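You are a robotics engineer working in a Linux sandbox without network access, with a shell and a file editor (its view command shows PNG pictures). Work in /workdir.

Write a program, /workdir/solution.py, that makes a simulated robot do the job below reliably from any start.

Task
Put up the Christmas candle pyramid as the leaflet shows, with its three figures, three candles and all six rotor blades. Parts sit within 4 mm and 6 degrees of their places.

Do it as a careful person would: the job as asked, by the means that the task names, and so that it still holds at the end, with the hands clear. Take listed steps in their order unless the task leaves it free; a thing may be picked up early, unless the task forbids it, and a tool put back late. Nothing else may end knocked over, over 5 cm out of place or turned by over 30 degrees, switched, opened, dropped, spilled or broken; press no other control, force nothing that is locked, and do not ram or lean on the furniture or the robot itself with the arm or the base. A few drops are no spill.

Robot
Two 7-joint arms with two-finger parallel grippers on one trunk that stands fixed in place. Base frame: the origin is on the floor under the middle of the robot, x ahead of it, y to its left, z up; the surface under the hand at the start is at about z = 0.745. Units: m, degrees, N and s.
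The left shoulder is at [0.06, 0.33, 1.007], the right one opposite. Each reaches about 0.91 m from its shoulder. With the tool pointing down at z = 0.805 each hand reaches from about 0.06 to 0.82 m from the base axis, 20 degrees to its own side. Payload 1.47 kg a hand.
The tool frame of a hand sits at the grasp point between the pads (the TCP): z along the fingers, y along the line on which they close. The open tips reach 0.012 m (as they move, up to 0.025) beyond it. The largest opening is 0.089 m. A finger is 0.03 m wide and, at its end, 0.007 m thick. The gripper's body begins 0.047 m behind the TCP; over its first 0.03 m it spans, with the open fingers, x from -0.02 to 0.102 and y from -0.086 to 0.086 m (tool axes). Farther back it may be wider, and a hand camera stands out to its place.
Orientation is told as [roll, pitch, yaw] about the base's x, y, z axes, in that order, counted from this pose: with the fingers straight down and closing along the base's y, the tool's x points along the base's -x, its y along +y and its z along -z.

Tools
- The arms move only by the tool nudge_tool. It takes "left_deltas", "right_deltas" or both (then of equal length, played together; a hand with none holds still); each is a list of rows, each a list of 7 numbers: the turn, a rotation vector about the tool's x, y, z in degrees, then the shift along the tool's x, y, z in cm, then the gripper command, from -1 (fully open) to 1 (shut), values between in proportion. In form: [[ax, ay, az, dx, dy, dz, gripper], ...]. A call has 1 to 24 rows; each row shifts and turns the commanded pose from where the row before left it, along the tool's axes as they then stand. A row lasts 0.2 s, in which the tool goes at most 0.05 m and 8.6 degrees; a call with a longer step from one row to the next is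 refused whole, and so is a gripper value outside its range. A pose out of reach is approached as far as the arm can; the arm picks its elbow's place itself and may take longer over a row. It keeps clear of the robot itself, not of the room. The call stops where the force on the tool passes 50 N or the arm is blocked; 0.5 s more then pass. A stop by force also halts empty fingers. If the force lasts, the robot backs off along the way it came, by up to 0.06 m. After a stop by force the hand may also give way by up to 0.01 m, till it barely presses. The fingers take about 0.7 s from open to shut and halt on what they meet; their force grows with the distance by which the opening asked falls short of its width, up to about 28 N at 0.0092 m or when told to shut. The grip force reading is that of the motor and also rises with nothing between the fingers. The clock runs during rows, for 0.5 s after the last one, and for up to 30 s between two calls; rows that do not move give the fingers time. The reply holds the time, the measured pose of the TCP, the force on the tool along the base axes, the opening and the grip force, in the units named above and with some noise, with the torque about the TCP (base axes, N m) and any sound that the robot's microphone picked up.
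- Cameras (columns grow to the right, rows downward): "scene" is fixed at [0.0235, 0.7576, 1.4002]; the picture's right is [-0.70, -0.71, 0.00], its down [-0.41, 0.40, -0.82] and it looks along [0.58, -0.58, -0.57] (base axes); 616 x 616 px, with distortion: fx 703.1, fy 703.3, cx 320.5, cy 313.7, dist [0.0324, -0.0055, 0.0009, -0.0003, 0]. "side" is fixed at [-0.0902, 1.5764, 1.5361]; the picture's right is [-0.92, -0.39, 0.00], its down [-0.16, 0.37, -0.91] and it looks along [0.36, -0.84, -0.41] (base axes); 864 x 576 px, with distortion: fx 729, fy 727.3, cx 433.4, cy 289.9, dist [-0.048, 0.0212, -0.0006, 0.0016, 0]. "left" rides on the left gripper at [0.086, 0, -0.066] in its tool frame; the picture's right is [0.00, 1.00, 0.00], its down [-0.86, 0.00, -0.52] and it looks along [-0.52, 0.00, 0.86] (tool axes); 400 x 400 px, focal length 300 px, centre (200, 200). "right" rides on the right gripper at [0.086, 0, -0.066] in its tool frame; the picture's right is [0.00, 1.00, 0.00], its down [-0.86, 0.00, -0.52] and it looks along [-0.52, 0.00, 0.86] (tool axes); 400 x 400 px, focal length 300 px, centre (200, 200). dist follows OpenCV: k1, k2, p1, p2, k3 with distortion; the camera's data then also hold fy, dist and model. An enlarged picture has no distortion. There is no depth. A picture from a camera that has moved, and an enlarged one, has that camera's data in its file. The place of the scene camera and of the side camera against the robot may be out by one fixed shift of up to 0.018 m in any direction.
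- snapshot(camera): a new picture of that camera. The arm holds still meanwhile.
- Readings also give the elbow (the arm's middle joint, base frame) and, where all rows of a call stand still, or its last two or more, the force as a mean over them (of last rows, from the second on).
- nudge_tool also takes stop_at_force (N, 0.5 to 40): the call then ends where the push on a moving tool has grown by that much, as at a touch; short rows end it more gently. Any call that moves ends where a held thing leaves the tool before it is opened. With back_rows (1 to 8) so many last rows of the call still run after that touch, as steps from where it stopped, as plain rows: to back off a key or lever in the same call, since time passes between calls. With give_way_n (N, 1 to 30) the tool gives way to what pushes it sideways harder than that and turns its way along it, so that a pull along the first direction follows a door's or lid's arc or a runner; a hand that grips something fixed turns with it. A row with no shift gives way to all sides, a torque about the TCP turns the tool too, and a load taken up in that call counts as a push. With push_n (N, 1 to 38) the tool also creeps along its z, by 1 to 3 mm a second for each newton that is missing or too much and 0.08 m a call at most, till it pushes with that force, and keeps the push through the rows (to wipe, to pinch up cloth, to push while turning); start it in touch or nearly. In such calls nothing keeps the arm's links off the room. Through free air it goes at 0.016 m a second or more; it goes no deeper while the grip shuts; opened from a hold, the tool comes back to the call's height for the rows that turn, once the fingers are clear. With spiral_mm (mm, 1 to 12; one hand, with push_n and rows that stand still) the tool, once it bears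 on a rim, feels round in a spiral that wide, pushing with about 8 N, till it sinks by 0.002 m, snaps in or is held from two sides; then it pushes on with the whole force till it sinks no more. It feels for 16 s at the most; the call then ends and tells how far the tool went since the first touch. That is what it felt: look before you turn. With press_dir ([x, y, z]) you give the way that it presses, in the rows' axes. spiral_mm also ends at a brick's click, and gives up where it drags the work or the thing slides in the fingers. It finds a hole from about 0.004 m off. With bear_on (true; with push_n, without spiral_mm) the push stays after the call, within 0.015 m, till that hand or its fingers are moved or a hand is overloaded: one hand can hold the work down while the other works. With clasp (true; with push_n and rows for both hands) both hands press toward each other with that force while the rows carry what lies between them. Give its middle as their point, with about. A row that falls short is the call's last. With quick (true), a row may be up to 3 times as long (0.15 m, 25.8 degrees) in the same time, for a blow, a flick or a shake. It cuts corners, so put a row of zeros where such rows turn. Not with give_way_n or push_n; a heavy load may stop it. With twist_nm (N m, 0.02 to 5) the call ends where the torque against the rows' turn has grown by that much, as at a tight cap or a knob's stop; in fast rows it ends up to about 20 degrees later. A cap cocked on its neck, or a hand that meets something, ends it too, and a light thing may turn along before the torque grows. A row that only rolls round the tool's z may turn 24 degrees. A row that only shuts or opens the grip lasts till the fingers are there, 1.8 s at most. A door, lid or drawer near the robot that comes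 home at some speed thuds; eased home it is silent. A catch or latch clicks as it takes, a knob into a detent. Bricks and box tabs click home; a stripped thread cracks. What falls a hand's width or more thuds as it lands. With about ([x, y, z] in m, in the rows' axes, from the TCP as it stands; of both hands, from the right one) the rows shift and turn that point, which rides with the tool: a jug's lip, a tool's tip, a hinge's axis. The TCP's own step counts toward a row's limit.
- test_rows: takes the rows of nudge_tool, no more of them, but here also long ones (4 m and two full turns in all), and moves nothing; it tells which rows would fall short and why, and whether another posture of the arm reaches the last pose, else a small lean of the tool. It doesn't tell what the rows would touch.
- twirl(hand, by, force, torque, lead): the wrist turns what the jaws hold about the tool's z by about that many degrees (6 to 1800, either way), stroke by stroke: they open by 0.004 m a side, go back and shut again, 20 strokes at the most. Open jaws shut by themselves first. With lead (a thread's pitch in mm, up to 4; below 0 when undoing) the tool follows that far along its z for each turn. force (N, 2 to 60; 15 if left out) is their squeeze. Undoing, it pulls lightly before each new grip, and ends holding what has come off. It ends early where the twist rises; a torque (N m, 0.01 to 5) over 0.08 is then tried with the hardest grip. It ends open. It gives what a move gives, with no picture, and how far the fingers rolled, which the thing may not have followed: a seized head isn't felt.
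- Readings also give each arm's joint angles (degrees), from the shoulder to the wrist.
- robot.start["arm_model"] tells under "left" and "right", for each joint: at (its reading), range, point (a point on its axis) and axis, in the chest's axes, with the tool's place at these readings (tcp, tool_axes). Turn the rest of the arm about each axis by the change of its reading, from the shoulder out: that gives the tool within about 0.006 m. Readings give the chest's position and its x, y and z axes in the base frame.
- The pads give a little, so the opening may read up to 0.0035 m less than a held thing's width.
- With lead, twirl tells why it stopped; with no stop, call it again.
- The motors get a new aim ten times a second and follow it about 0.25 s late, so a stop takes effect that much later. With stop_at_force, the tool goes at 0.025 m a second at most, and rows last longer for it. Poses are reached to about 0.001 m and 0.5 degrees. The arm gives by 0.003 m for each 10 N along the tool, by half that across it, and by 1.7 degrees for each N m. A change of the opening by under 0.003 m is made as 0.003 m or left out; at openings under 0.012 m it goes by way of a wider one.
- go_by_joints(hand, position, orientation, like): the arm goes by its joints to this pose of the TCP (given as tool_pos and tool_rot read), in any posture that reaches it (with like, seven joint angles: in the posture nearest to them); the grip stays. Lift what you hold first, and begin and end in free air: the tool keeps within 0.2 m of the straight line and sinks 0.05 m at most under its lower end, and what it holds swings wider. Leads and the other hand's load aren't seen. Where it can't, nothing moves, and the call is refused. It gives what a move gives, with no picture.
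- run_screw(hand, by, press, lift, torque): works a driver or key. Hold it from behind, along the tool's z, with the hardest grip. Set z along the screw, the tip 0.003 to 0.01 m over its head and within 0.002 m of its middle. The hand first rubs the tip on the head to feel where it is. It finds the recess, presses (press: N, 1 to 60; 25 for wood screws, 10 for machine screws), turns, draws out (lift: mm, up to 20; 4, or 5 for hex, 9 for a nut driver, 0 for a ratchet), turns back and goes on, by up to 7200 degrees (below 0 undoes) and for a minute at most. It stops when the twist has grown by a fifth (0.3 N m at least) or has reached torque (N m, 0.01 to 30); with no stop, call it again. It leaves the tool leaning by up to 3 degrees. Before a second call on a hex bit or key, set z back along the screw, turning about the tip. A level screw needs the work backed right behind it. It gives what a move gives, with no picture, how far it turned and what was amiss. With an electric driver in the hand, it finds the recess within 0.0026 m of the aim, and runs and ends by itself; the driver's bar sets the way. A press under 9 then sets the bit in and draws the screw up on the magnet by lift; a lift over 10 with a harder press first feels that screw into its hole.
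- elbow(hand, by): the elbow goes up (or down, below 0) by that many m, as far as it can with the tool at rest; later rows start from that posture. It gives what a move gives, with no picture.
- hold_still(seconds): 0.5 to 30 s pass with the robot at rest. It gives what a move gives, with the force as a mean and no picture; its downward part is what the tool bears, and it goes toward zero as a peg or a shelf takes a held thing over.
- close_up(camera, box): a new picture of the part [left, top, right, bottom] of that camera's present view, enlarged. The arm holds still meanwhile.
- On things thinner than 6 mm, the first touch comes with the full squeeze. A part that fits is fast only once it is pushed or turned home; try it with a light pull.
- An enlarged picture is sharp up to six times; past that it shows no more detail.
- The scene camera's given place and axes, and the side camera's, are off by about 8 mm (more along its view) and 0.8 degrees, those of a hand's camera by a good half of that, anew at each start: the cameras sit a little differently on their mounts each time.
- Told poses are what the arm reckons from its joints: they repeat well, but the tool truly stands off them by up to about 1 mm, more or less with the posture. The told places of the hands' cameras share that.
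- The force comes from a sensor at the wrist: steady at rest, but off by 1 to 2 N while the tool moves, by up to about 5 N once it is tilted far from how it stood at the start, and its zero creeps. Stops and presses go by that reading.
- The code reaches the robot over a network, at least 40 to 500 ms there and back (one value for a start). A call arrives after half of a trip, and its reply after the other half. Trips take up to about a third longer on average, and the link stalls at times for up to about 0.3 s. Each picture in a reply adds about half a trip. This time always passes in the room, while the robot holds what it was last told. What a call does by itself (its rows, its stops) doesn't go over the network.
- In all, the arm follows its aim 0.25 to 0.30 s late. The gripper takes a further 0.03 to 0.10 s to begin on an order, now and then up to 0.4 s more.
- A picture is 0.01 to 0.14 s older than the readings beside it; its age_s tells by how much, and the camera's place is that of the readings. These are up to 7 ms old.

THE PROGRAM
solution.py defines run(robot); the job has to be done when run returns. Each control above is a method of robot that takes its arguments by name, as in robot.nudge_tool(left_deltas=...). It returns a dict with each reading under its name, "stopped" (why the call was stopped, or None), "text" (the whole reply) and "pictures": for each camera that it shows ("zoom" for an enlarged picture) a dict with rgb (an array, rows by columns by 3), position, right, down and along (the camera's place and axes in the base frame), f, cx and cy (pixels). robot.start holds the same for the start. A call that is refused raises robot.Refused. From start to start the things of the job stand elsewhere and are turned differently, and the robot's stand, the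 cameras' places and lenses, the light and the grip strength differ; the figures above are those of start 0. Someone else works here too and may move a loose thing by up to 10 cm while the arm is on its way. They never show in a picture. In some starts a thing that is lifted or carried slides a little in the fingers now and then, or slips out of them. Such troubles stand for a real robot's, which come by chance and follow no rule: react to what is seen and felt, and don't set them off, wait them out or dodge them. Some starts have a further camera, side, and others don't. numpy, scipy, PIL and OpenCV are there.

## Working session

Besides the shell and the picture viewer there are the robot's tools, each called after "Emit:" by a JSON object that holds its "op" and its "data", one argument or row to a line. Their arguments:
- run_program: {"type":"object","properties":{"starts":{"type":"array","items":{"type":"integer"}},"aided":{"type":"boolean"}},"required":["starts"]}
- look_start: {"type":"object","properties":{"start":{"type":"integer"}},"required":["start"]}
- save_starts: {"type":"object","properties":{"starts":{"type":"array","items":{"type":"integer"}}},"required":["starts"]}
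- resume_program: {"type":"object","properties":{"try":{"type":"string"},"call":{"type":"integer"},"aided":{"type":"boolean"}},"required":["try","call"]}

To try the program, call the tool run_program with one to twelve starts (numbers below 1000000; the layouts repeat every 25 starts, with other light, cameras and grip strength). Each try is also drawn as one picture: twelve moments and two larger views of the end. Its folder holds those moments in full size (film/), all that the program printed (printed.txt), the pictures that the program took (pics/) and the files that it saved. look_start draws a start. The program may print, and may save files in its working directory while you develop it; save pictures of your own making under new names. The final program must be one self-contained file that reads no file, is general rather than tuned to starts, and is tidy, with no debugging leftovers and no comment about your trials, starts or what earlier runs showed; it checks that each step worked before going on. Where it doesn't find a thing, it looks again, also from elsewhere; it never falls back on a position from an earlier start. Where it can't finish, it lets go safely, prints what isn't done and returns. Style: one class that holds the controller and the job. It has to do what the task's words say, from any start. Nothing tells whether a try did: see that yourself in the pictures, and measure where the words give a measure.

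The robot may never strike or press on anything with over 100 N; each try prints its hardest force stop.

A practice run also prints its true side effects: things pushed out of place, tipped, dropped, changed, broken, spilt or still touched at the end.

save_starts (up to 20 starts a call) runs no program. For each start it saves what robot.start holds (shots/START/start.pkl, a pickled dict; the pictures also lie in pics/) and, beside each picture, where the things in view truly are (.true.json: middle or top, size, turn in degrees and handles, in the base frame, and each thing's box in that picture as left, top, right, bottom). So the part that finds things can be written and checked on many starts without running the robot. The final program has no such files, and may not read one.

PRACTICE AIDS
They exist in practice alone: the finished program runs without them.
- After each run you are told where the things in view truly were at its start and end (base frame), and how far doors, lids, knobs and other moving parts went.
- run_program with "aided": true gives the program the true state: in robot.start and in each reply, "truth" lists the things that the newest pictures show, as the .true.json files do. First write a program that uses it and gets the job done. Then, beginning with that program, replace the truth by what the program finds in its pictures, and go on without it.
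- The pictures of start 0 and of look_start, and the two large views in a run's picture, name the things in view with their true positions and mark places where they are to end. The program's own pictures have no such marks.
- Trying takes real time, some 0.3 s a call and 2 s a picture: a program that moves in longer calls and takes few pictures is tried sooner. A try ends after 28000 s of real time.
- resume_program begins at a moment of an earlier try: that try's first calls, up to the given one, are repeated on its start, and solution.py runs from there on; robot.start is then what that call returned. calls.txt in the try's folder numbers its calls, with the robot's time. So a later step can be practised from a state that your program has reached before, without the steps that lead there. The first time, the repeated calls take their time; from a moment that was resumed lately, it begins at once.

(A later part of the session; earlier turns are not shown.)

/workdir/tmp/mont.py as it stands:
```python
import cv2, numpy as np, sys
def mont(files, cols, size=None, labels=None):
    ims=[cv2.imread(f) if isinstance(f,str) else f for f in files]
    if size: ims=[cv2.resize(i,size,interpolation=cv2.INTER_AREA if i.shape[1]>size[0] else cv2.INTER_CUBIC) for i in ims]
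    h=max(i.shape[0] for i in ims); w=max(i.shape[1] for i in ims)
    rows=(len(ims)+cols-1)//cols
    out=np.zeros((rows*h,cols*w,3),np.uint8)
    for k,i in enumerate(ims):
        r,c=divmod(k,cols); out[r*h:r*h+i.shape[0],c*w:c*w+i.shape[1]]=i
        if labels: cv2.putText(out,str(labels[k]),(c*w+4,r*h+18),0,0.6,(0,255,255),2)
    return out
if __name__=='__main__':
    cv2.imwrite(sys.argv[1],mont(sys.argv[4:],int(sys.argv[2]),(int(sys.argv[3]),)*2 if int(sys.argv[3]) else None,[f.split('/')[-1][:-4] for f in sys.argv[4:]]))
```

View /workdir/tmp/a.png

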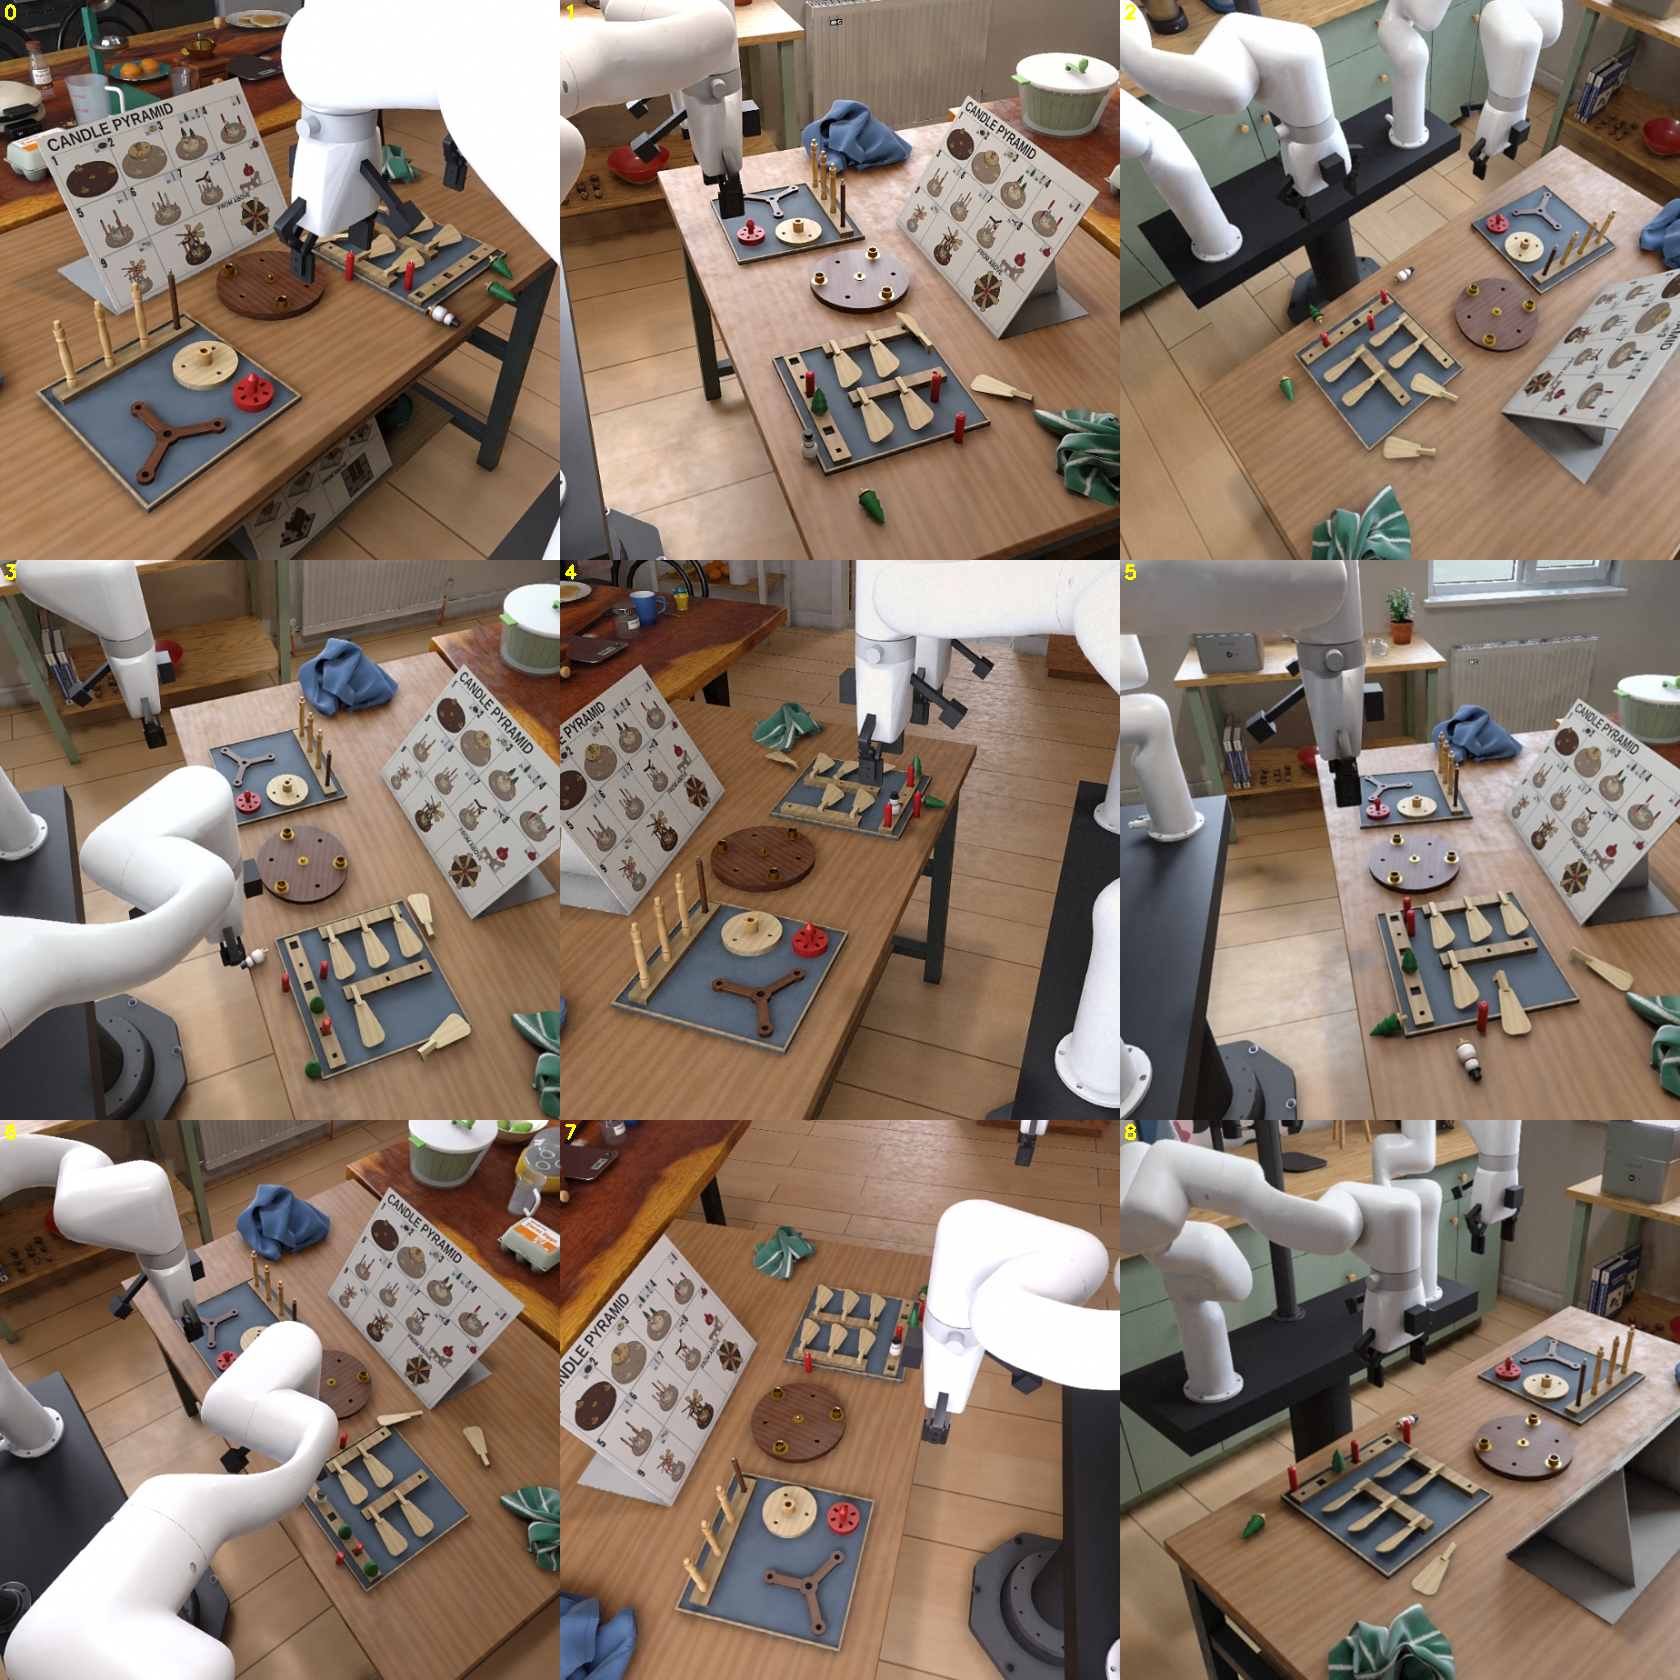

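```bash
cd /workdir; python3 -c "
import sys; sys.path.insert(0,'tmp')
from mont import *
cv2.imwrite('tmp/a.png',mont([f'shots/{i}/pics/000_scene.png' for i in range(9,25)],4,(480,480),list(range(9,25))))
"
python3 - <<'E'
import json,glob,pickle
for s in range(25):
    T={}
    for f in glob.glob(f'/workdir/shots/{s}/pics/*.true.json'):
        for t in json.load(open(f))['things']:
            T[(t['name'],tuple(t['centre']))]=t
    st=pickle.load(open(f'/workdir/shots/{s}/start.pkl','rb'))
    g=lambda n:[T[k] for k in sorted(T) if n in k[0]]
    f=lambda t:'(%.2f,%.2f,%.3f y%d t%d)'%(*t['centre'],t['yaw'],t['tilt'])
    print(s,'PL',*map(f,g('plinth')),'sh',*map(f,g('shaft')),'BL',*map(f,g('blade')))
    print('    FIG',*map(f,g('fir')+g('snow')),'CA',*map(f,g('candle')), [k[0] for k in T if not any(n in k[0] for n in ['plinth','shaft','blade','fir','snow','candle','pillar','hub','yoke','turntable'])])
E
```

```text
0 PL (0.70,0.13,0.760 y0 t0) sh (0.71,0.33,0.812 y-89 t0) BL (0.73,-0.04,0.755 y36 t29) (0.76,-0.21,0.755 y-9 t34)
    FIG (0.41,-0.13,0.756 y89 t94) (0.44,-0.20,0.757 y88 t111) (0.44,-0.01,0.756 y93 t94) CA (0.53,-0.03,0.778 y7 t0) (0.62,0.01,0.772 y-27 t0) (0.68,-0.11,0.778 y-160 t0) []
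1 PL (0.69,-0.04,0.760 y-102 t0) sh (0.72,0.14,0.812 y-91 t0) BL (0.71,-0.23,0.765 y93 t1) (0.79,-0.40,0.752 y126 t34)
    FIG (0.50,-0.35,0.782 y-90 t0) (0.51,-0.53,0.756 y-7 t94) (0.46,-0.42,0.774 y-153 t0) CA (0.50,-0.30,0.778 y-90 t0) (0.67,-0.46,0.772 y-30 t0) (0.68,-0.38,0.778 y-118 t0) []
2 PL (0.69,0.06,0.760 y-90 t0) sh (0.69,0.22,0.812 y-98 t0) BL (0.73,-0.17,0.754 y-158 t32) (0.78,-0.29,0.752 y-140 t34)
    FIG (0.41,-0.26,0.756 y-100 t94) (0.53,-0.41,0.756 y35 t94) (0.47,-0.04,0.756 y6 t94) CA (0.50,-0.29,0.778 y-90 t0) (0.50,-0.12,0.778 y-90 t0) (0.53,-0.18,0.778 y170 t0) []
3 PL (0.62,0.05,0.760 y67 t0) sh (0.75,0.23,0.812 y-90 t0) BL (0.75,-0.16,0.767 y-90 t3) (0.81,-0.14,0.752 y78 t34)
    FIG (0.51,-0.34,0.775 y91 t0) (0.55,-0.25,0.782 y-90 t0) (0.47,-0.12,0.756 y-71 t97) CA (0.51,-0.19,0.772 y17 t0) (0.55,-0.29,0.778 y-90 t0) (0.58,-0.19,0.778 y175 t0) []
4 PL (0.68,0.05,0.760 y-21 t0) sh (0.70,0.23,0.812 y-90 t0) BL (0.70,-0.28,0.767 y-90 t3) (0.80,-0.32,0.752 y-33 t34)
    FIG (0.43,-0.24,0.756 y-92 t94) (0.50,-0.33,0.782 y-90 t0) (0.50,-0.16,0.781 y-90 t0) CA (0.46,-0.19,0.772 y77 t0) (0.50,-0.29,0.778 y-90 t0) (0.50,-0.12,0.778 y-90 t0) []
5 PL (0.57,0.04,0.760 y77 t0) sh (0.72,0.23,0.812 y-94 t0) BL (0.70,-0.16,0.767 y-90 t3) (0.80,-0.30,0.752 y-52 t34)
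    FIG (0.44,-0.34,0.757 y-34 t111) (0.50,-0.25,0.782 y-90 t0) (0.54,-0.41,0.756 y-160 t94) CA (0.52,-0.16,0.778 y-116 t0) (0.52,-0.13,0.778 y55 t0) (0.58,-0.36,0.772 y-73 t0) []
6 PL (0.68,0.06,0.760 y-173 t0) sh (0.70,0.23,0.812 y-90 t0) BL (0.76,-0.10,0.757 y157 t4) (0.86,-0.26,0.752 y64 t34)
    FIG (0.50,-0.33,0.782 y-90 t0) (0.50,-0.25,0.782 y-90 t0) (0.50,-0.16,0.781 y-90 t0) CA (0.46,-0.28,0.772 y-41 t0) (0.50,-0.29,0.778 y-90 t0) (0.61,-0.09,0.772 y5 t0) []
7 PL (0.70,0.01,0.760 y170 t0) sh (0.75,0.18,0.812 y-90 t0) BL (0.75,-0.34,0.767 y-90 t3) (0.75,-0.21,0.767 y-90 t3)
    FIG (0.51,-0.44,0.756 y173 t94) (0.52,-0.31,0.781 y87 t0) (0.55,-0.21,0.781 y-90 t0) CA (0.51,-0.35,0.772 y63 t0) (0.55,-0.26,0.778 y-90 t0) (0.72,-0.13,0.772 y125 t0) []
8 PL (0.69,-0.05,0.760 y-158 t0) sh (0.69,0.13,0.812 y-91 t0) BL (0.70,-0.39,0.767 y-90 t3) (0.78,-0.39,0.752 y-78 t34)
    FIG (0.50,-0.35,0.782 y-90 t0) (0.50,-0.54,0.756 y36 t94) (0.47,-0.15,0.756 y2 t94) CA (0.47,-0.43,0.780 y-13 t2) (0.50,-0.30,0.778 y-90 t0) (0.52,-0.19,0.772 y-59 t0) []
9 PL (0.69,0.10,0.760 y-83 t0) sh (0.75,0.27,0.812 y-88 t0) BL (0.75,-0.09,0.767 y-88 t3) (0.78,-0.21,0.757 y-135 t33)
    FIG (0.53,-0.31,0.775 y-53 t0) (0.59,-0.25,0.763 y-128 t92) (0.51,-0.06,0.774 y-25 t0) CA (0.51,-0.22,0.772 y178 t0) (0.57,-0.11,0.778 y-134 t0) (0.59,-0.30,0.772 y135 t0) []
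10 PL (0.68,-0.02,0.760 y-84 t0) sh (0.70,0.16,0.812 y-100 t0) BL (0.70,-0.34,0.767 y-90 t3) (0.79,-0.33,0.752 y-85 t34)
    FIG (0.50,-0.38,0.782 y-90 t0) (0.54,-0.33,0.769 y-123 t66) (0.50,-0.21,0.781 y-90 t0) CA (0.46,-0.39,0.772 y67 t0) (0.50,-0.26,0.778 y-90 t0) (0.52,-0.14,0.772 y95 t0) []
11 PL (0.62,0.16,0.760 y169 t0) sh (0.70,0.34,0.812 y-90 t0) BL (0.70,-0.18,0.767 y-90 t3) (0.72,-0.02,0.763 y135 t27)
    FIG (0.41,-0.27,0.756 y72 t94) (0.46,-0.11,0.775 y-158 t0) (0.50,-0.06,0.781 y-90 t0) CA (0.46,-0.05,0.772 y-152 t0) (0.53,-0.14,0.778 y136 t0) (0.71,-0.27,0.772 y-121 t0) []
12 PL (0.69,0.09,0.760 y-76 t0) sh (0.70,0.28,0.812 y-90 t0) BL (0.70,-0.11,0.767 y-90 t3) (0.74,-0.31,0.752 y-104 t43)
    FIG (0.45,-0.31,0.757 y107 t111) (0.56,-0.36,0.756 y0 t94) (0.46,0.02,0.756 y63 t95) CA (0.47,-0.23,0.780 y-105 t2) (0.47,-0.09,0.780 y-45 t1) (0.50,-0.15,0.778 y-90 t0) []
13 PL (0.59,0.15,0.760 y-77 t0) sh (0.77,0.34,0.812 y-88 t0) BL (0.75,-0.06,0.767 y-90 t3) (0.85,-0.12,0.752 y-35 t34)
    FIG (0.59,-0.03,0.769 y146 t65) (0.73,-0.24,0.781 y-105 t0) (0.55,-0.06,0.781 y-90 t0) CA (0.51,-0.04,0.772 y-116 t0) (0.53,0.01,0.772 y92 t0) (0.69,-0.27,0.772 y-27 t0) []
14 PL (0.56,0.06,0.760 y-6 t0) sh (0.71,0.24,0.812 y-89 t0) BL (0.70,-0.28,0.767 y-90 t3) (0.74,-0.16,0.760 y113 t8)
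    FIG (0.43,-0.23,0.756 y90 t94) (0.50,-0.33,0.782 y-90 t0) (0.50,-0.16,0.781 y-90 t0) CA (0.46,-0.11,0.772 y-126 t0) (0.60,-0.36,0.772 y143 t0) (0.67,-0.18,0.778 y75 t0) []
15 PL (0.60,-0.08,0.760 y0 t0) sh (0.72,0.13,0.812 y-89 t0) BL (0.71,-0.43,0.758 y108 t33) (0.75,-0.25,0.755 y-176 t32)
    FIG (0.49,-0.47,0.775 y-169 t0) (0.50,-0.35,0.782 y-90 t0) (0.50,-0.26,0.781 y-90 t0) CA (0.50,-0.39,0.778 y-90 t0) (0.50,-0.30,0.778 y-90 t0) (0.50,-0.22,0.778 y-90 t0) []
16 PL (0.58,0.02,0.760 y-77 t0) sh (0.75,0.18,0.812 y-90 t0) BL (0.80,-0.15,0.753 y91 t24) (0.84,-0.33,0.752 y88 t34)
    FIG (0.55,-0.38,0.782 y-90 t0) (0.55,-0.30,0.782 y-90 t0) (0.73,-0.27,0.780 y36 t0) CA (0.53,-0.14,0.772 y-54 t0) (0.55,-0.34,0.778 y-90 t0) (0.65,-0.13,0.772 y44 t0) []
17 PL (0.60,0.07,0.760 y176 t0) sh (0.77,0.24,0.812 y-88 t0) BL (0.77,-0.31,0.758 y-173 t33) (0.80,-0.15,0.755 y-107 t65)
    FIG (0.55,-0.33,0.782 y-90 t0) (0.55,-0.25,0.782 y-90 t0) (0.53,-0.10,0.781 y62 t1) CA (0.55,-0.20,0.778 y-90 t0) (0.57,-0.11,0.778 y-144 t0) (0.76,-0.36,0.772 y175 t0) []
18 PL (0.67,0.11,0.760 y-178 t0) sh (0.76,0.28,0.812 y-88 t0) BL (0.77,-0.27,0.767 y-91 t3) (0.84,-0.20,0.752 y82 t34)
    FIG (0.56,-0.31,0.782 y-91 t0) (0.56,-0.23,0.782 y-91 t0) (0.51,-0.08,0.774 y180 t0) CA (0.51,-0.28,0.772 y-135 t0) (0.51,-0.12,0.772 y-71 t0) (0.62,-0.04,0.772 y61 t0) []
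19 PL (0.70,0.05,0.760 y-63 t0) sh (0.75,0.23,0.812 y-90 t0) BL (0.75,-0.16,0.767 y-90 t3) (0.79,-0.29,0.755 y-53 t41)
    FIG (0.54,-0.43,0.756 y-9 t94) (0.55,-0.25,0.782 y-90 t0) (0.55,-0.16,0.781 y-90 t0) CA (0.51,-0.28,0.772 y116 t0) (0.55,-0.29,0.778 y-90 t0) (0.55,-0.12,0.778 y-90 t0) []
20 PL (0.61,0.10,0.760 y-84 t0) sh (0.70,0.29,0.812 y-88 t0) BL (0.70,-0.11,0.767 y-90 t3) (0.76,-0.05,0.752 y90 t34)
    FIG (0.50,-0.28,0.782 y-90 t0) (0.50,-0.20,0.782 y-90 t0) (0.58,-0.04,0.774 y-20 t0) CA (0.50,-0.24,0.778 y-90 t0) (0.50,-0.15,0.778 y-90 t0) (0.52,-0.09,0.778 y36 t0) []
21 PL (0.65,0.17,0.760 y-85 t0) sh (0.70,0.34,0.812 y-90 t0) BL (0.71,-0.24,0.757 y-109 t36) (0.76,-0.02,0.756 y-136 t29)
    FIG (0.50,-0.23,0.782 y-90 t0) (0.50,-0.15,0.782 y-90 t0) (0.50,-0.06,0.781 y-90 t0) CA (0.45,-0.08,0.772 y161 t0) (0.50,-0.19,0.778 y-90 t0) (0.51,0.01,0.772 y16 t0) []
22 PL (0.59,0.01,0.760 y-96 t0) sh (0.70,0.18,0.812 y-90 t0) BL (0.73,-0.20,0.755 y-9 t35) (0.75,-0.33,0.755 y40 t34)
    FIG (0.48,-0.07,0.756 y170 t94) (0.55,-0.39,0.764 y-109 t88) (0.49,-0.26,0.781 y-132 t0) CA (0.46,-0.15,0.772 y-79 t0) (0.52,-0.32,0.778 y-11 t0) (0.64,-0.14,0.772 y-83 t0) []
23 PL (0.56,-0.43,0.760 y-134 t0) sh (0.76,-0.35,0.812 y-133 t0) BL (0.36,-0.71,0.762 y18 t13) (0.48,-0.63,0.755 y-38 t34)
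    FIG (0.24,-0.47,0.775 y132 t0) (0.30,-0.54,0.764 y23 t84) (0.31,-0.47,0.781 y-135 t0) CA (0.22,-0.55,0.778 y-135 t0) (0.28,-0.43,0.772 y-1 t0) (0.39,-0.44,0.772 y-84 t0) []
24 PL (0.64,0.10,0.760 y-22 t0) sh (0.70,0.28,0.812 y-90 t0) BL (0.70,-0.11,0.767 y-90 t3) (0.78,-0.23,0.755 y128 t14)
    FIG (0.46,-0.15,0.775 y112 t0) (0.69,-0.29,0.781 y105 t0) (0.50,-0.11,0.781 y-90 t0) CA (0.47,-0.27,0.780 y163 t1) (0.47,-0.20,0.779 y-77 t1) (0.50,-0.07,0.778 y-90 t0) []
```

View /workdir/tmp/a.png

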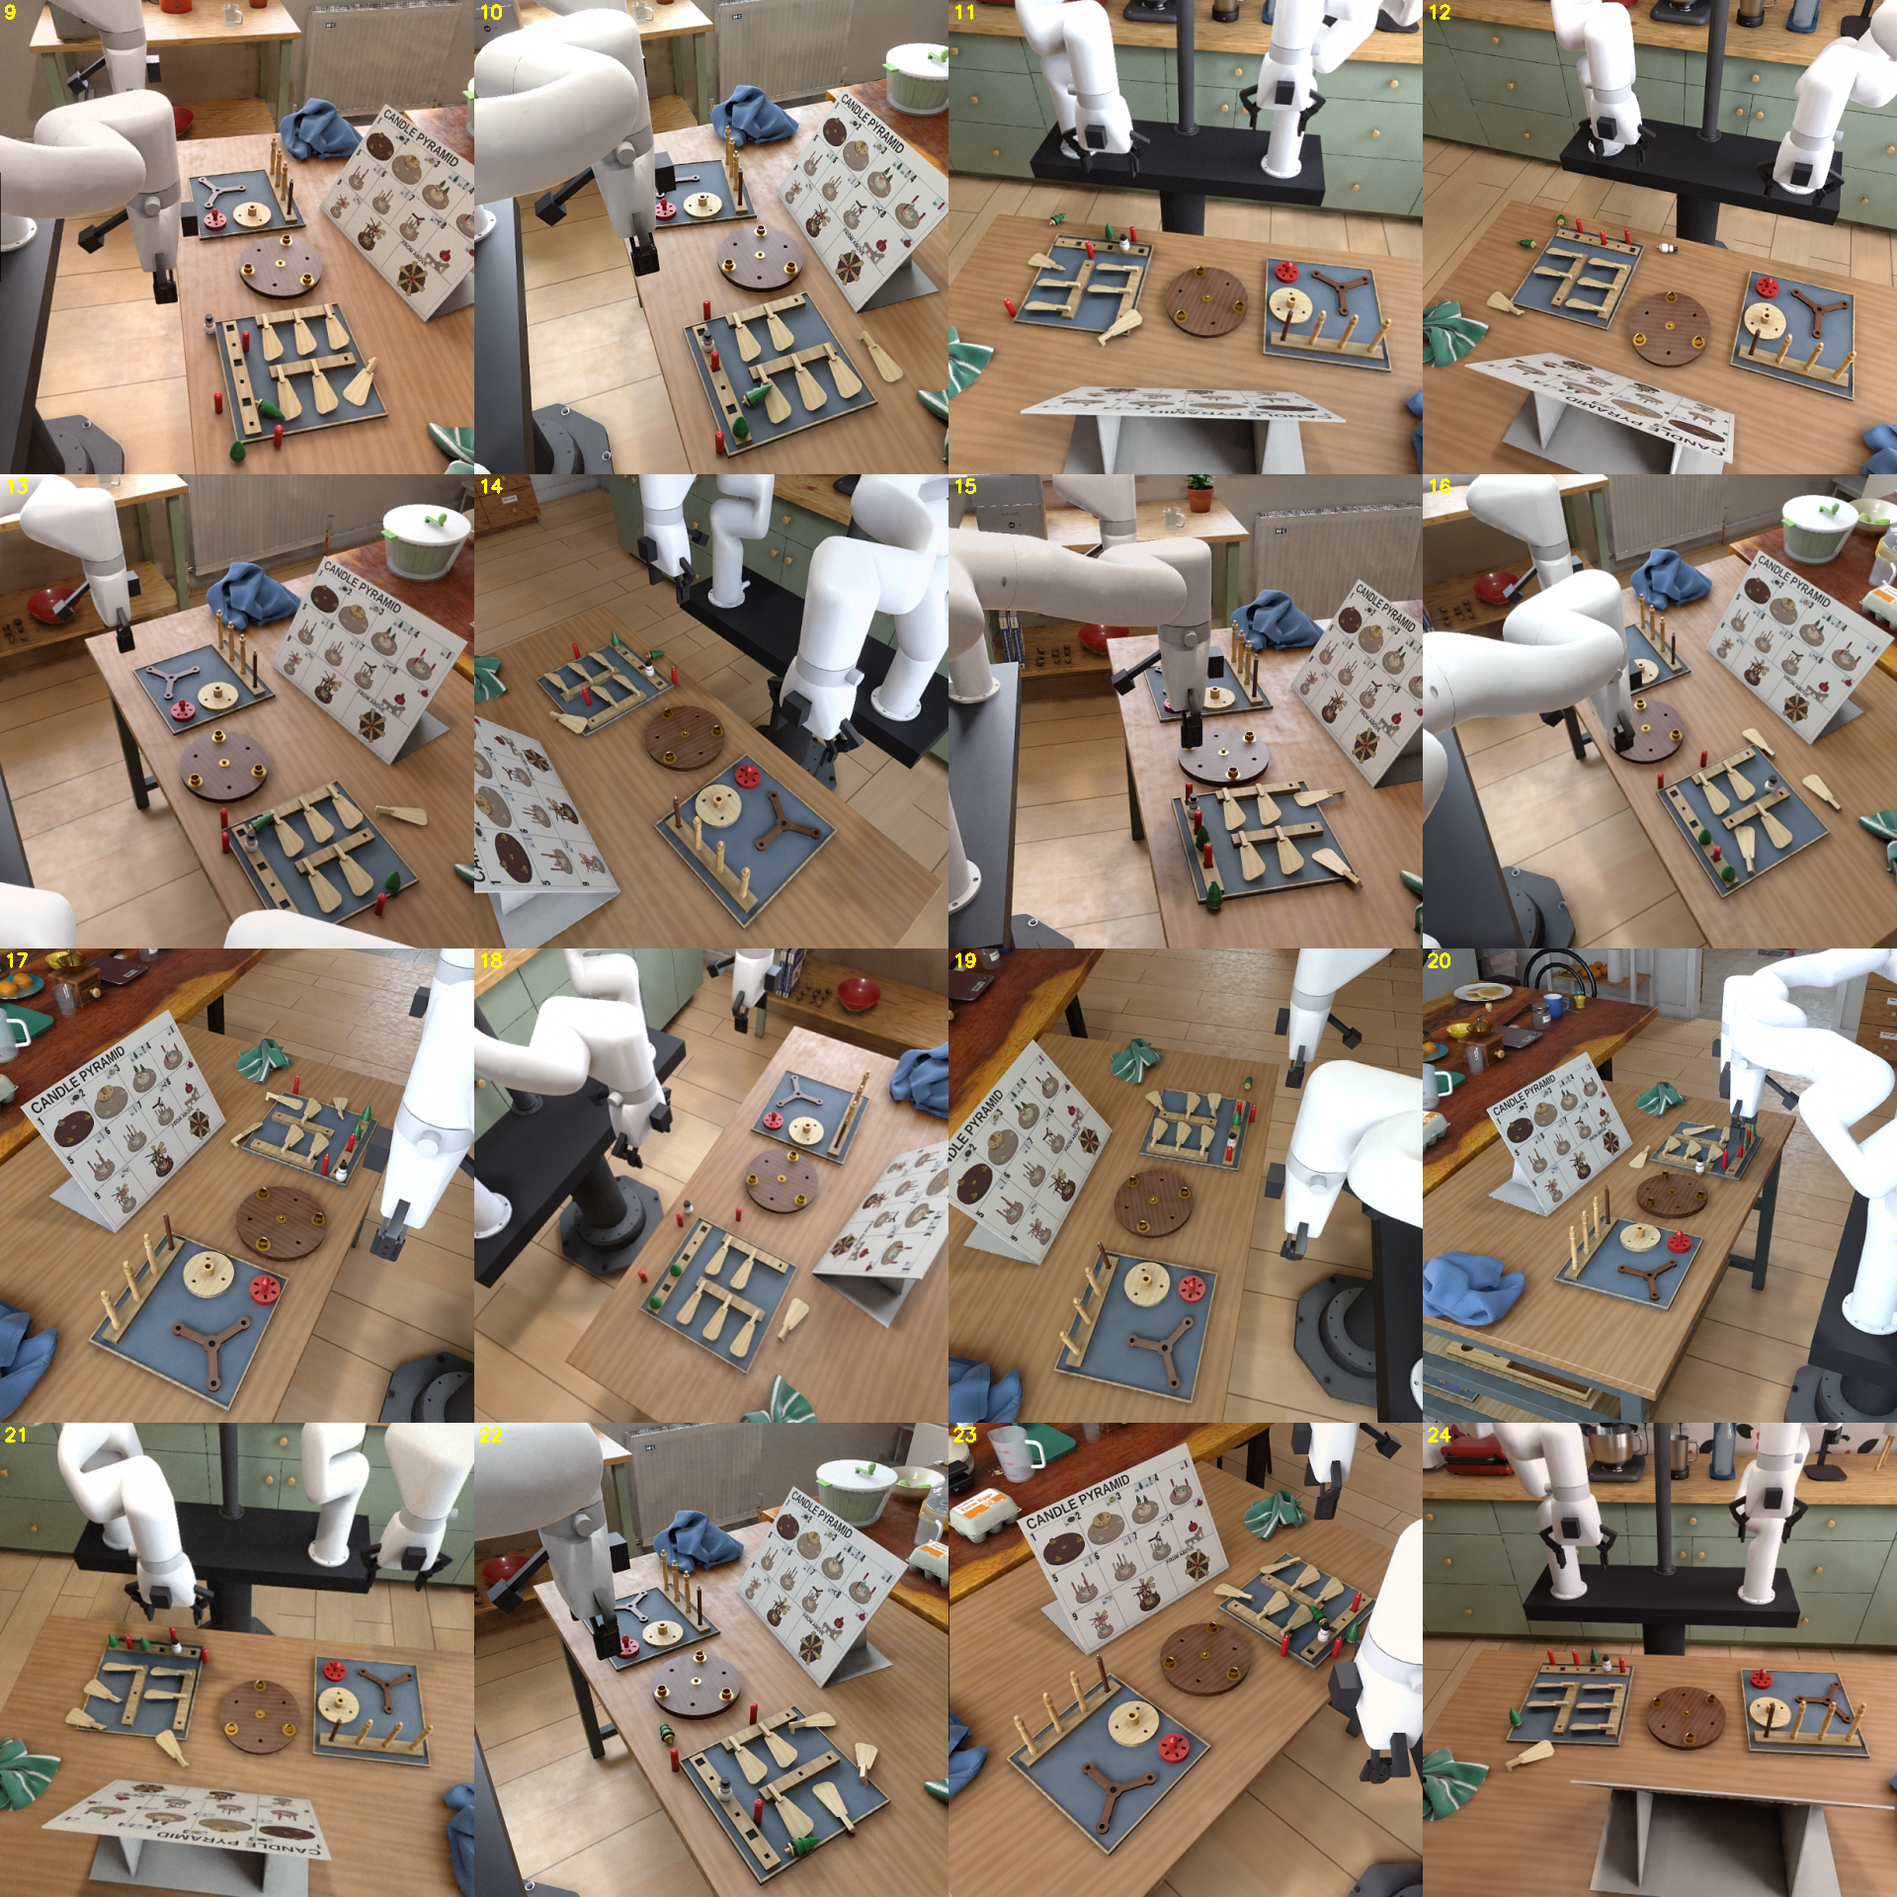

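```bash
cd /workdir; cat > solution.py <<'E'
import numpy as np
def run(robot):
    for box in ([30,80,330,380],[40,130,140,230],[120,110,220,210],[180,90,280,190],[80,200,180,300],[150,170,250,270],[210,150,310,250]):
        r=robot.close_up(camera='scene',box=box)
        print({k:(v if k!='rgb' else v.shape) for k,v in r['pictures']['zoom'].items()})
    print(r['text'])
    print(r.get('truth'))
    r=robot.close_up(camera='left',box=[200,140,300,290])
    print({k:(v if k!='rgb' else v.shape) for k,v in r['pictures']['zoom'].items()})
    r=robot.nudge_tool(left_deltas=[[0,0,0,0,0,1,-1]])
    print(r['text']); print(r.keys(), r['pictures'].keys())
    r=robot.test_rows(left_deltas=[[0,0,0,-50,0,1,-1]])
    print(r['text']); print(r.keys())
    print(dir(robot))
E
```

```text
(no output)
```

Emit:
{"op": "run_program", "data": {
  "starts": [0],
  "aided": true
}}

```text
start 0: the program ran to its end; ended at 2 s after 10 calls; force stops 0; side effects: none; picture: runs/004_start0/film.png
truly, at the start (base frame, m): pyramid plinth middle [0.703, 0.133, 0.76], turned 0.0 degrees; turntable middle [0.616, 0.346, 0.768], turned -89.0 degrees; wooden snowman middle [0.438, -0.006, 0.756], turned 93.0 degrees; wooden fir middle [0.408, -0.131, 0.756], turned 89.0 degrees; wooden fir middle [0.444, -0.197, 0.757], turned 88.0 degrees; slim red candle middle [0.624, 0.014, 0.772], turned -27.0 degrees; turned pillar middle [0.707, 0.509, 0.815], turned -89.0 degrees; slim red candle middle [0.528, -0.03, 0.778], turned 7.0 degrees; turned pillar middle [0.708, 0.449, 0.815], turned -89.0 degrees; slim red candle middle [0.682, -0.113, 0.778], turned -160.0 degrees; turned pillar middle [0.708, 0.389, 0.815], turned -89.0 degrees; pyramid shaft middle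 [0.709, 0.329, 0.812], turned -89.0 degrees; three-armed yoke middle [0.562, 0.465, 0.755], turned -89.0 degrees; rotor hub middle [0.521, 0.337, 0.774], turned -89.0 degrees; rotor blade middle [0.734, -0.044, 0.755], turned 36.0 degrees; rotor blade middle [0.755, -0.207, 0.755], turned -9.0 degrees
truly, at the end (base frame, m): pyramid plinth middle [0.703, 0.133, 0.76], turned 0.0 degrees; turntable middle [0.616, 0.346, 0.768], turned -89.0 degrees; wooden snowman middle [0.438, -0.006, 0.756], turned 93.0 degrees; wooden fir middle [0.408, -0.131, 0.756], turned 89.0 degrees; wooden fir middle [0.444, -0.197, 0.757], turned 88.0 degrees; slim red candle middle [0.624, 0.014, 0.772], turned -27.0 degrees; turned pillar middle [0.707, 0.509, 0.815], turned -89.0 degrees; slim red candle middle [0.528, -0.03, 0.778], turned 7.0 degrees; turned pillar middle [0.708, 0.449, 0.815], turned -89.0 degrees; slim red candle middle [0.682, -0.113, 0.778], turned -160.0 degrees; turned pillar middle [0.708, 0.389, 0.815], turned -89.0 degrees; pyramid shaft middle [0.709, 0.329, 0.812], turned -89.0 degrees; three-armed yoke middle [0.562, 0.465, 0.755], turned -89.0 degrees; rotor hub middle [0.521, 0.337, 0.774], turned -89.0 degrees; rotor blade middle [0.734, -0.044, 0.755], turned 36.0 degrees; rotor blade middle [0.755, -0.207, 0.755], turned -9.0 degrees
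ot_top_z': [0.751, 0.798]}, {'name': 'rotor blade', 'centre': [0.734, -0.044, 0.755], 'size': [0.101, 0.036, 0.028], 'yaw': 36.0, 'tilt': 29, 'foot_top_z': [0.725, 0.786]}, {'name': 'rotor blade', 'centre': [0.755, -0.207, 0.755], 'size': [0.101, 0.036, 0.028], 'yaw': -9.0, 'tilt': 34, 'foot_top_z': [0.723, 0.788]}]
{'position': array([0.3494, 0.2811, 1.0746]), 'right': array([-3.e-04,  1.e+00, -6.e-04]), 'down': array([8.551e-01, 6.000e-04, 5.185e-01]), 'along': array([ 5.185e-01, -4.000e-04, -8.551e-01]), 'f': 800.6, 'cx': 66.7, 'cy': 160.0, 'age_s': 0.041, 'rgb': (400, 400, 3)}
t: 2.3
left_tool_pos: [0.4351, 0.2824, 0.9996]
left_tool_rot: [0.0, 0.0, 0.0]
left_ft_force: [-0.1, 0.2, 0.0]
left_moment: [-0.02, -0.01, 0.0]
left_finger_gap: 0.0888
left_gripper_force: 0.1
left_joint angles: [55.4, -26.0, -41.3, 129.9, -17.8, 71.0, -157.0]
left_elbow: [0.0359, 0.4261, 1.2882]
right_tool_pos: [0.4599, -0.0537, 0.9929]
right_tool_rot: [0.0, -0.1, -0.1]
right_ft_force: [0.0, -0.1, -0.1]
right_moment: [0.01, 0.0, 0.0]
right_finger_gap: 0.0888
right_gripper_force: 0.0
right_joint angles: [29.4, 2.2, 5.4, 110.1, -0.2, 67.7, -145.1]
right_elbow: [0.113, -0.2952, 1.2979]
left joints allow a turn about the tool's z of: [60.0, -350.0]
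chest position: [-0.0001, -0.0002, 1.0071]
chest axes: [[1.0, 0.0, 0.0], [0.0, 1.0, 0.0], [0.0, 0.0, 1.0]]
dict_keys(['stopped', 'text', 't', 'left_tool_pos', 'left_tool_rot', 'left_ft_force', 'left_moment', 'left_finger_gap', 'left_gripper_force', 'left_joint angles', 'left_elbow', 'right_tool_pos', 'right_tool_rot', 'right_ft_force', 'right_moment', 'right_finger_gap', 'right_gripper_force', 'right_joint angles', 'right_elbow', "left joints allow a turn about the tool's z of", 'chest position', 'chest axes', 'truth', 'pictures']) dict_keys([])
left hand would fall short: row 1 (row 1: joint 1 at its end (1 is at the shoulder); short by 0.195 m and 1.0 degrees; no clear posture reaches the last pose from here)
dict_keys(['stopped', 'text', 'left hand would fall short', 'truth', 'pictures'])
['Refused', '__class__', '__delattr__', '__dict__', '__dir__', '__doc__', '__eq__', '__firstlineno__', '__format__', '__ge__', '__getattr__', '__getattribute__', '__getstate__', '__gt__', '__hash__', '__init__', '__init_subclass__', '__le__', '__lt__', '__module__', '__ne__', '__new__', '__reduce__', '__reduce_ex__', '__repr__', '__setattr__', '__sizeof__', '__static_attributes__', '__str__', '__subclasshook__', '__weakref__', '_answer', '_n', 'start']
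```

```bash
cd /workdir; ls runs/004_start0 runs/004_start0/pics; cat runs/004_start0/calls.txt; head -c 1500 runs/004_start0/printed.txt; python3 tmp/mont.py tmp/a.png 3 0 $(ls runs/004_start0/pics/*.png | grep -v 000_ | head -7 | tail -6)
```

```text
runs/004_start0:
calls.txt
film
film.png
pics
printed.txt
solution.py

runs/004_start0/pics:
000_left.json
000_left.png
000_right.json
000_right.png
000_scene.json
000_scene.png
000_side.json
000_side.png
001_zoom.json
001_zoom.png
002_zoom.json
002_zoom.png
003_zoom.json
003_zoom.png
004_zoom.json
004_zoom.png
005_zoom.json
005_zoom.png
006_zoom.json
006_zoom.png
007_zoom.json
007_zoom.png
008_zoom.json
008_zoom.png
1 0.1 s close_up
2 0.3 s close_up
3 0.5 s close_up
4 0.7 s close_up
5 0.8 s close_up
6 1.0 s close_up
7 1.2 s close_up
8 1.4 s close_up
9 2.3 s nudge_tool
10 2.4 s test_rows
{'position': array([0.0235, 0.7576, 1.4002]), 'right': array([-0.7016, -0.7126,  0.    ]), 'down': array([-0.4079,  0.4016, -0.8199]), 'along': array([ 0.5843, -0.5752, -0.5725]), 'f': 1447.3, 'cx': 595.4, 'cy': 479.6, 'age_s': 0.118, 'rgb': (616, 616, 3)}
{'position': array([0.0235, 0.7576, 1.4002]), 'right': array([-0.7016, -0.7126,  0.    ]), 'down': array([-0.4079,  0.4016, -0.8199]), 'along': array([ 0.5843, -0.5752, -0.5725]), 'f': 4346.6, 'cx': 1725.9, 'cy': 1131.2, 'age_s': 0.089, 'rgb': (616, 616, 3)}
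{'position': array([0.0235, 0.7576, 1.4002]), 'right': array([-0.7016, -0.7126,  0.    ]), 'down': array([-0.4079,  0.4016, -0.8199]), 'along': array([ 0.5843, -0.5752, -0.5725]), 'f': 4343.0, 'cx': 1234.7, 'cy': 1254.6, 'age_s': 0.069, 'rgb': (616, 616, 3)}
{'position': array([0.0235, 0.7576, 1.4002]), 'right': array([-0.7016, -0.7126,  0.    ]), 'down': array([-0.4079,  0.4016, -0.8199]), 'along': array([ 0.5843, -0.5752, -0.5725]), 'f': 4339.4, 'cx': 865.1, 'cy': 1377.4, 'age_s': 0.116, 'rgb': (616, 616, 3)}
{'position': array([0.0235, 0.7576, 1.4002]), 'right': array([-0.7016, -0.7126,  0.    ]), 'down': array([-0.4079,  0.4016, -0.8199]), 'along': array([ 0.5843, -0.5752, -0.5725]), 'f': 4339.4, 'cx': 1479.8, 'cy': 700.5, 'age_s': 0.096, 'rgb': (616, 616, 3)}
{'position': array([0.0235, 0.7576, 1.4002]), 'right': array([-0.7016, -0.7126,  0.    ]), 'down': array([-0.4079,  0.4016, -0.8199]), 'along': array([ 0.5843, -0.5752, -0.5725]), 'f': 4335.7, 'cx': 1049.4, 'c
```

View /workdir/tmp/a.png

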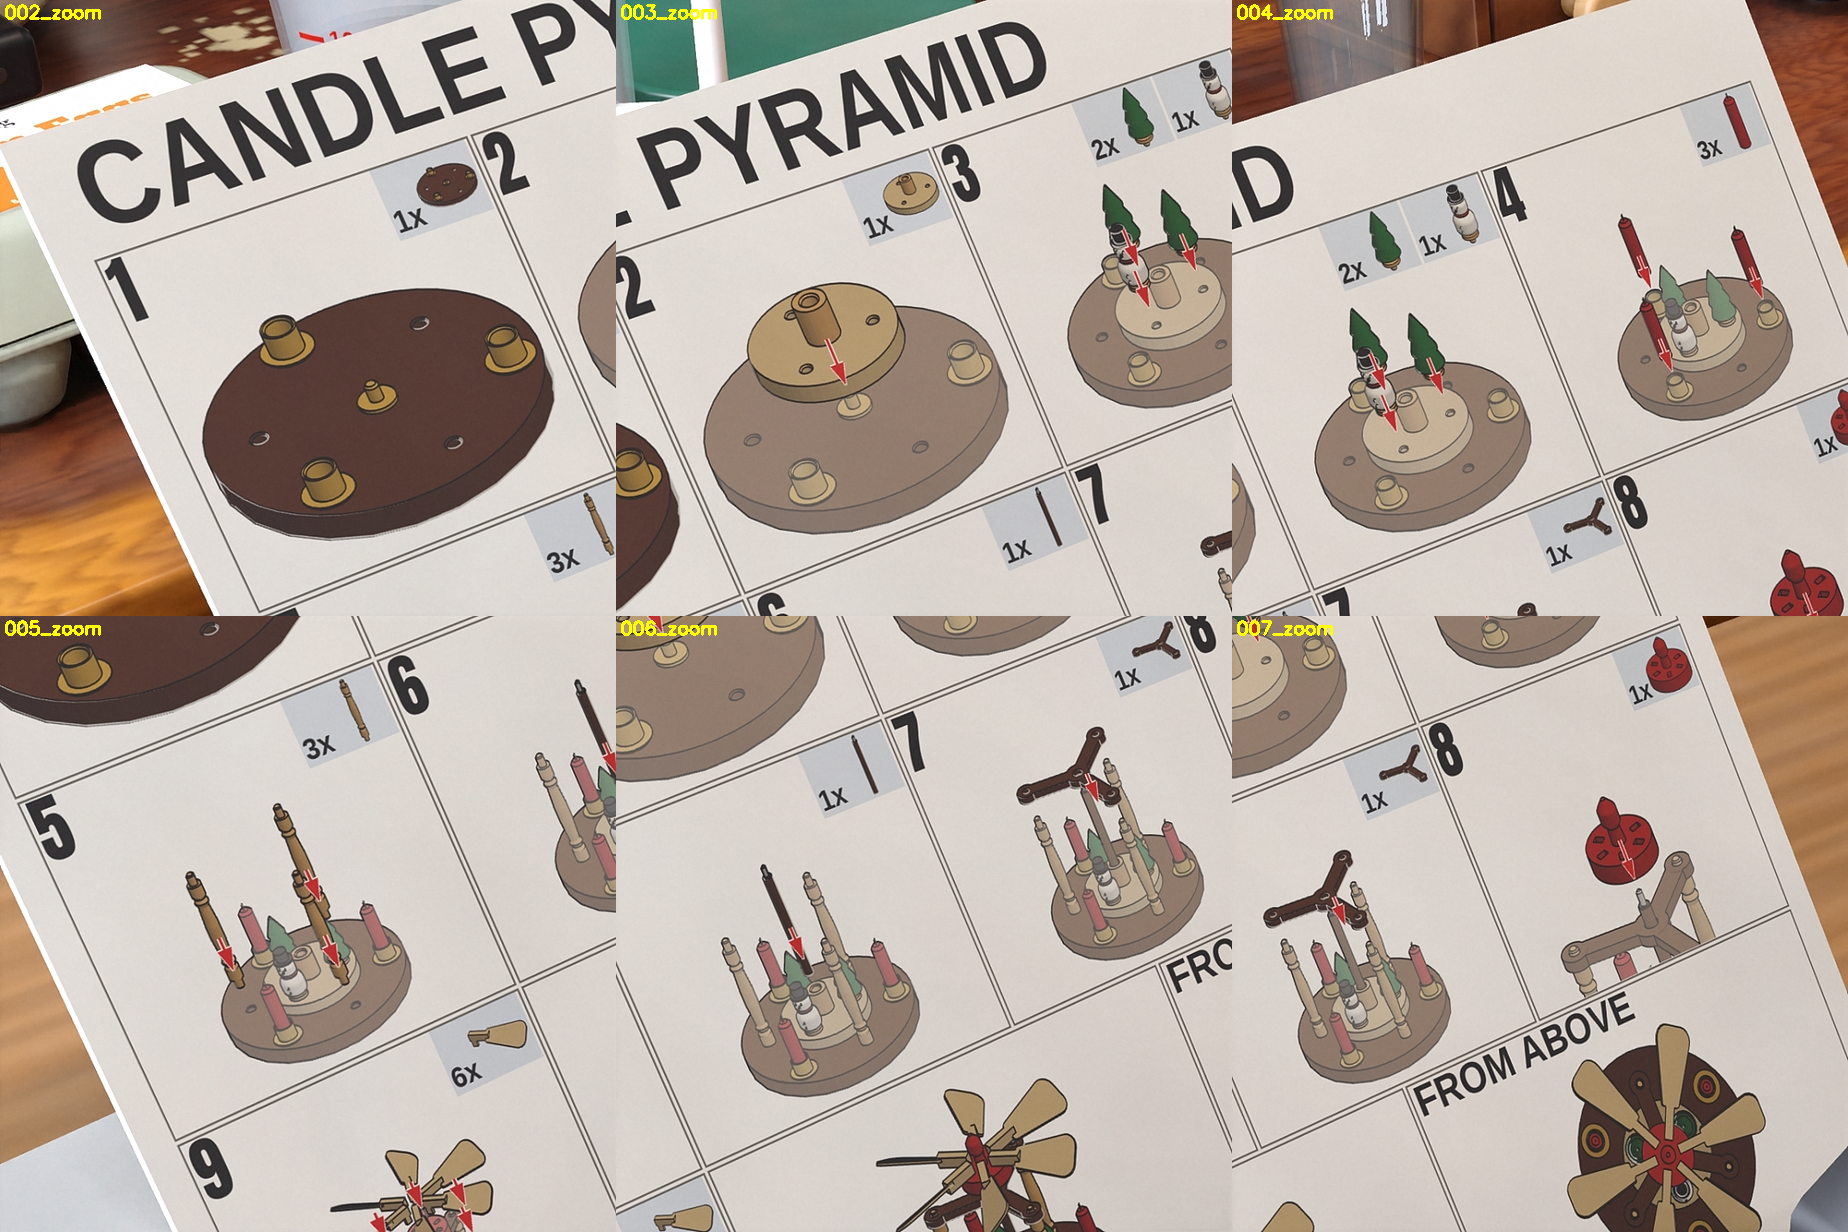

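```bash
cd /workdir; cat > tmp/base.py <<'E'
import numpy as np, pickle
from scipy.spatial.transform import Rotation as Rot
R0=np.diag([-1.,1.,-1.])
def rpy(r,p,y): return Rot.from_euler('xyz',[r,p,y],degrees=True).as_matrix()@R0
class X:
    def __init__(s,robot):
        s.r=robot; s.last=robot.start; s.g={'left':-1,'right':-1}; s.log=[]
    def pose(s,h): return np.array(s.last[h+'_tool_pos']), rpy(*s.last[h+'_tool_rot'])
    def move(s,h,p,R=None,g=None,step=0.04,**kw):
        p0,Ra=s.pose(h); p=np.array(p,float)
        if R is None: R=Ra
        if g is not None: s.g[h]=g
        rv=Rot.from_matrix(Ra.T@R).as_rotvec()
        n=int(max(1,np.ceil(np.linalg.norm(p-p0)/step),np.ceil(np.degrees(np.linalg.norm(rv))/8)))
        rows=[]
        for i in range(n):
            Ri=Ra@Rot.from_rotvec(rv*i/n).as_matrix()
            rows.append([*np.degrees(rv/n),*(100*Ri.T@(p-p0)/n),s.g[h]])
        rows=[[float(v) for v in r] for r in rows]
        for i in range(0,n,24):
            s.last=s.r.nudge_tool(**{h+'_deltas':rows[i:i+24]},**kw)
        q,Q=s.pose(h)
        print('move',h,np.round(p,4),'err',np.round((q-p)*1000,1),np.round(np.degrees(Rot.from_matrix(Q@R.T).as_rotvec()),2),s.last['stopped'],s.last[h+'_joint angles'])
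        return s.last
    def keep(s,r,key,tag):
        P=r['pictures'][key]; d=dict(P); d['tag']=tag
        d['state']={k:v for k,v in s.last.items() if k not in('pictures','truth','text')}
        s.log.append(d); return d
    def snap(s,h,tag=''):
        return s.keep(s.r.snapshot(camera=h),h,tag)
    def zoom(s,h,pt,size,tag=''):
        p,R=s.pose(h)
        if h in('left','right'):
            c=p+R@[0.086,0,-0.066]; ax=np.array([R@[0,1,0],R@[-.855,0,-.519],R@[-.519,0,.855]]); f=300;cx=cy=200;W=400
        v=ax@(np.array(pt)-c); u=v[:2]/v[2]*f+[cx,cy]; hw=max(34,size/2/v[2]*f)
        u=np.clip(u,hw,W-hw)
        return s.keep(s.r.close_up(camera=h,box=[int(u[0]-hw),int(u[1]-hw),int(u[0]-hw)+int(2*hw),int(u[1]-hw)+int(2*hw)]),'zoom',tag)
    def view(s,h,pt,dist,R,off=(0,-0.15)):
        # put pt at normalised image position off
        ax=np.array([R@[0,1,0],R@[-.855,0,-.519],R@[-.519,0,.855]])
        d=ax.T@[off[0],off[1],1]; d/=np.linalg.norm(d)
        return np.array(pt)-d*dist-R@[0.086,0,-0.066]
    def save(s): pickle.dump(s.log,open('log.pkl','wb'))
E
cat > tmp/e1.py <<'E'
def run(robot):
    x=X(robot)
    T=robot.start['truth']
    print(len(T))
    def g(n): return [np.array(t['centre']) for t in T if n in t['name']]
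    # left tray parts from above
    x.move('right',[0.42,-0.3,1.05])
    for name,size in (('hub',0.08),('turntable',0.12),('yoke',0.16),('plinth',0.22)):
        c=g(name)[0]
        R=rpy(0,15,0)
        p=x.view('left',c,0.27,R,(0,-0.3))
        x.move('left',p,R); x.snap('left',name); x.zoom('left',c,size,name)
    # side-on views
    R=rpy(0,-35,0)
    for name,size in (('shaft',0.15),('pillar',0.15)):
        c=g(name)[-1]
        p=x.view('left',c,0.33,R,(0,-0.2))
        x.move('left',p,R); x.snap('left',name); x.zoom('left',c,size,name)
        x.zoom('left',c+[0,0,.045],0.05,name);x.zoom('left',c-[0,0,.045],0.05,name)
    for name,size in (('hub',0.08),('turntable',0.12)):
        c=g(name)[0]
        p=x.view('left',c,0.28,R,(0,-0.3))
        x.move('left',p,R); x.zoom('left',c,size,name)
    x.move('left',[0.42,0.35,1.05],rpy(0,0,0))
    R=rpy(0,15,0)
    for c,size in (([0.58,-0.1,0.76],0.3),(g('blade')[0],0.12),(g('blade')[1],0.12),([0.58,-0.06,0.765],0.12),(g('snow')[0],0.08),(g('fir')[0],0.08),(g('fir')[1],0.08)):
        p=x.view('right',c,0.28,R,(0,-0.3))
        x.move('right',p,R); x.zoom('right',c,size)
    x.save()
E
cat tmp/base.py tmp/e1.py > solution.py
```

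```text
(no output)
```

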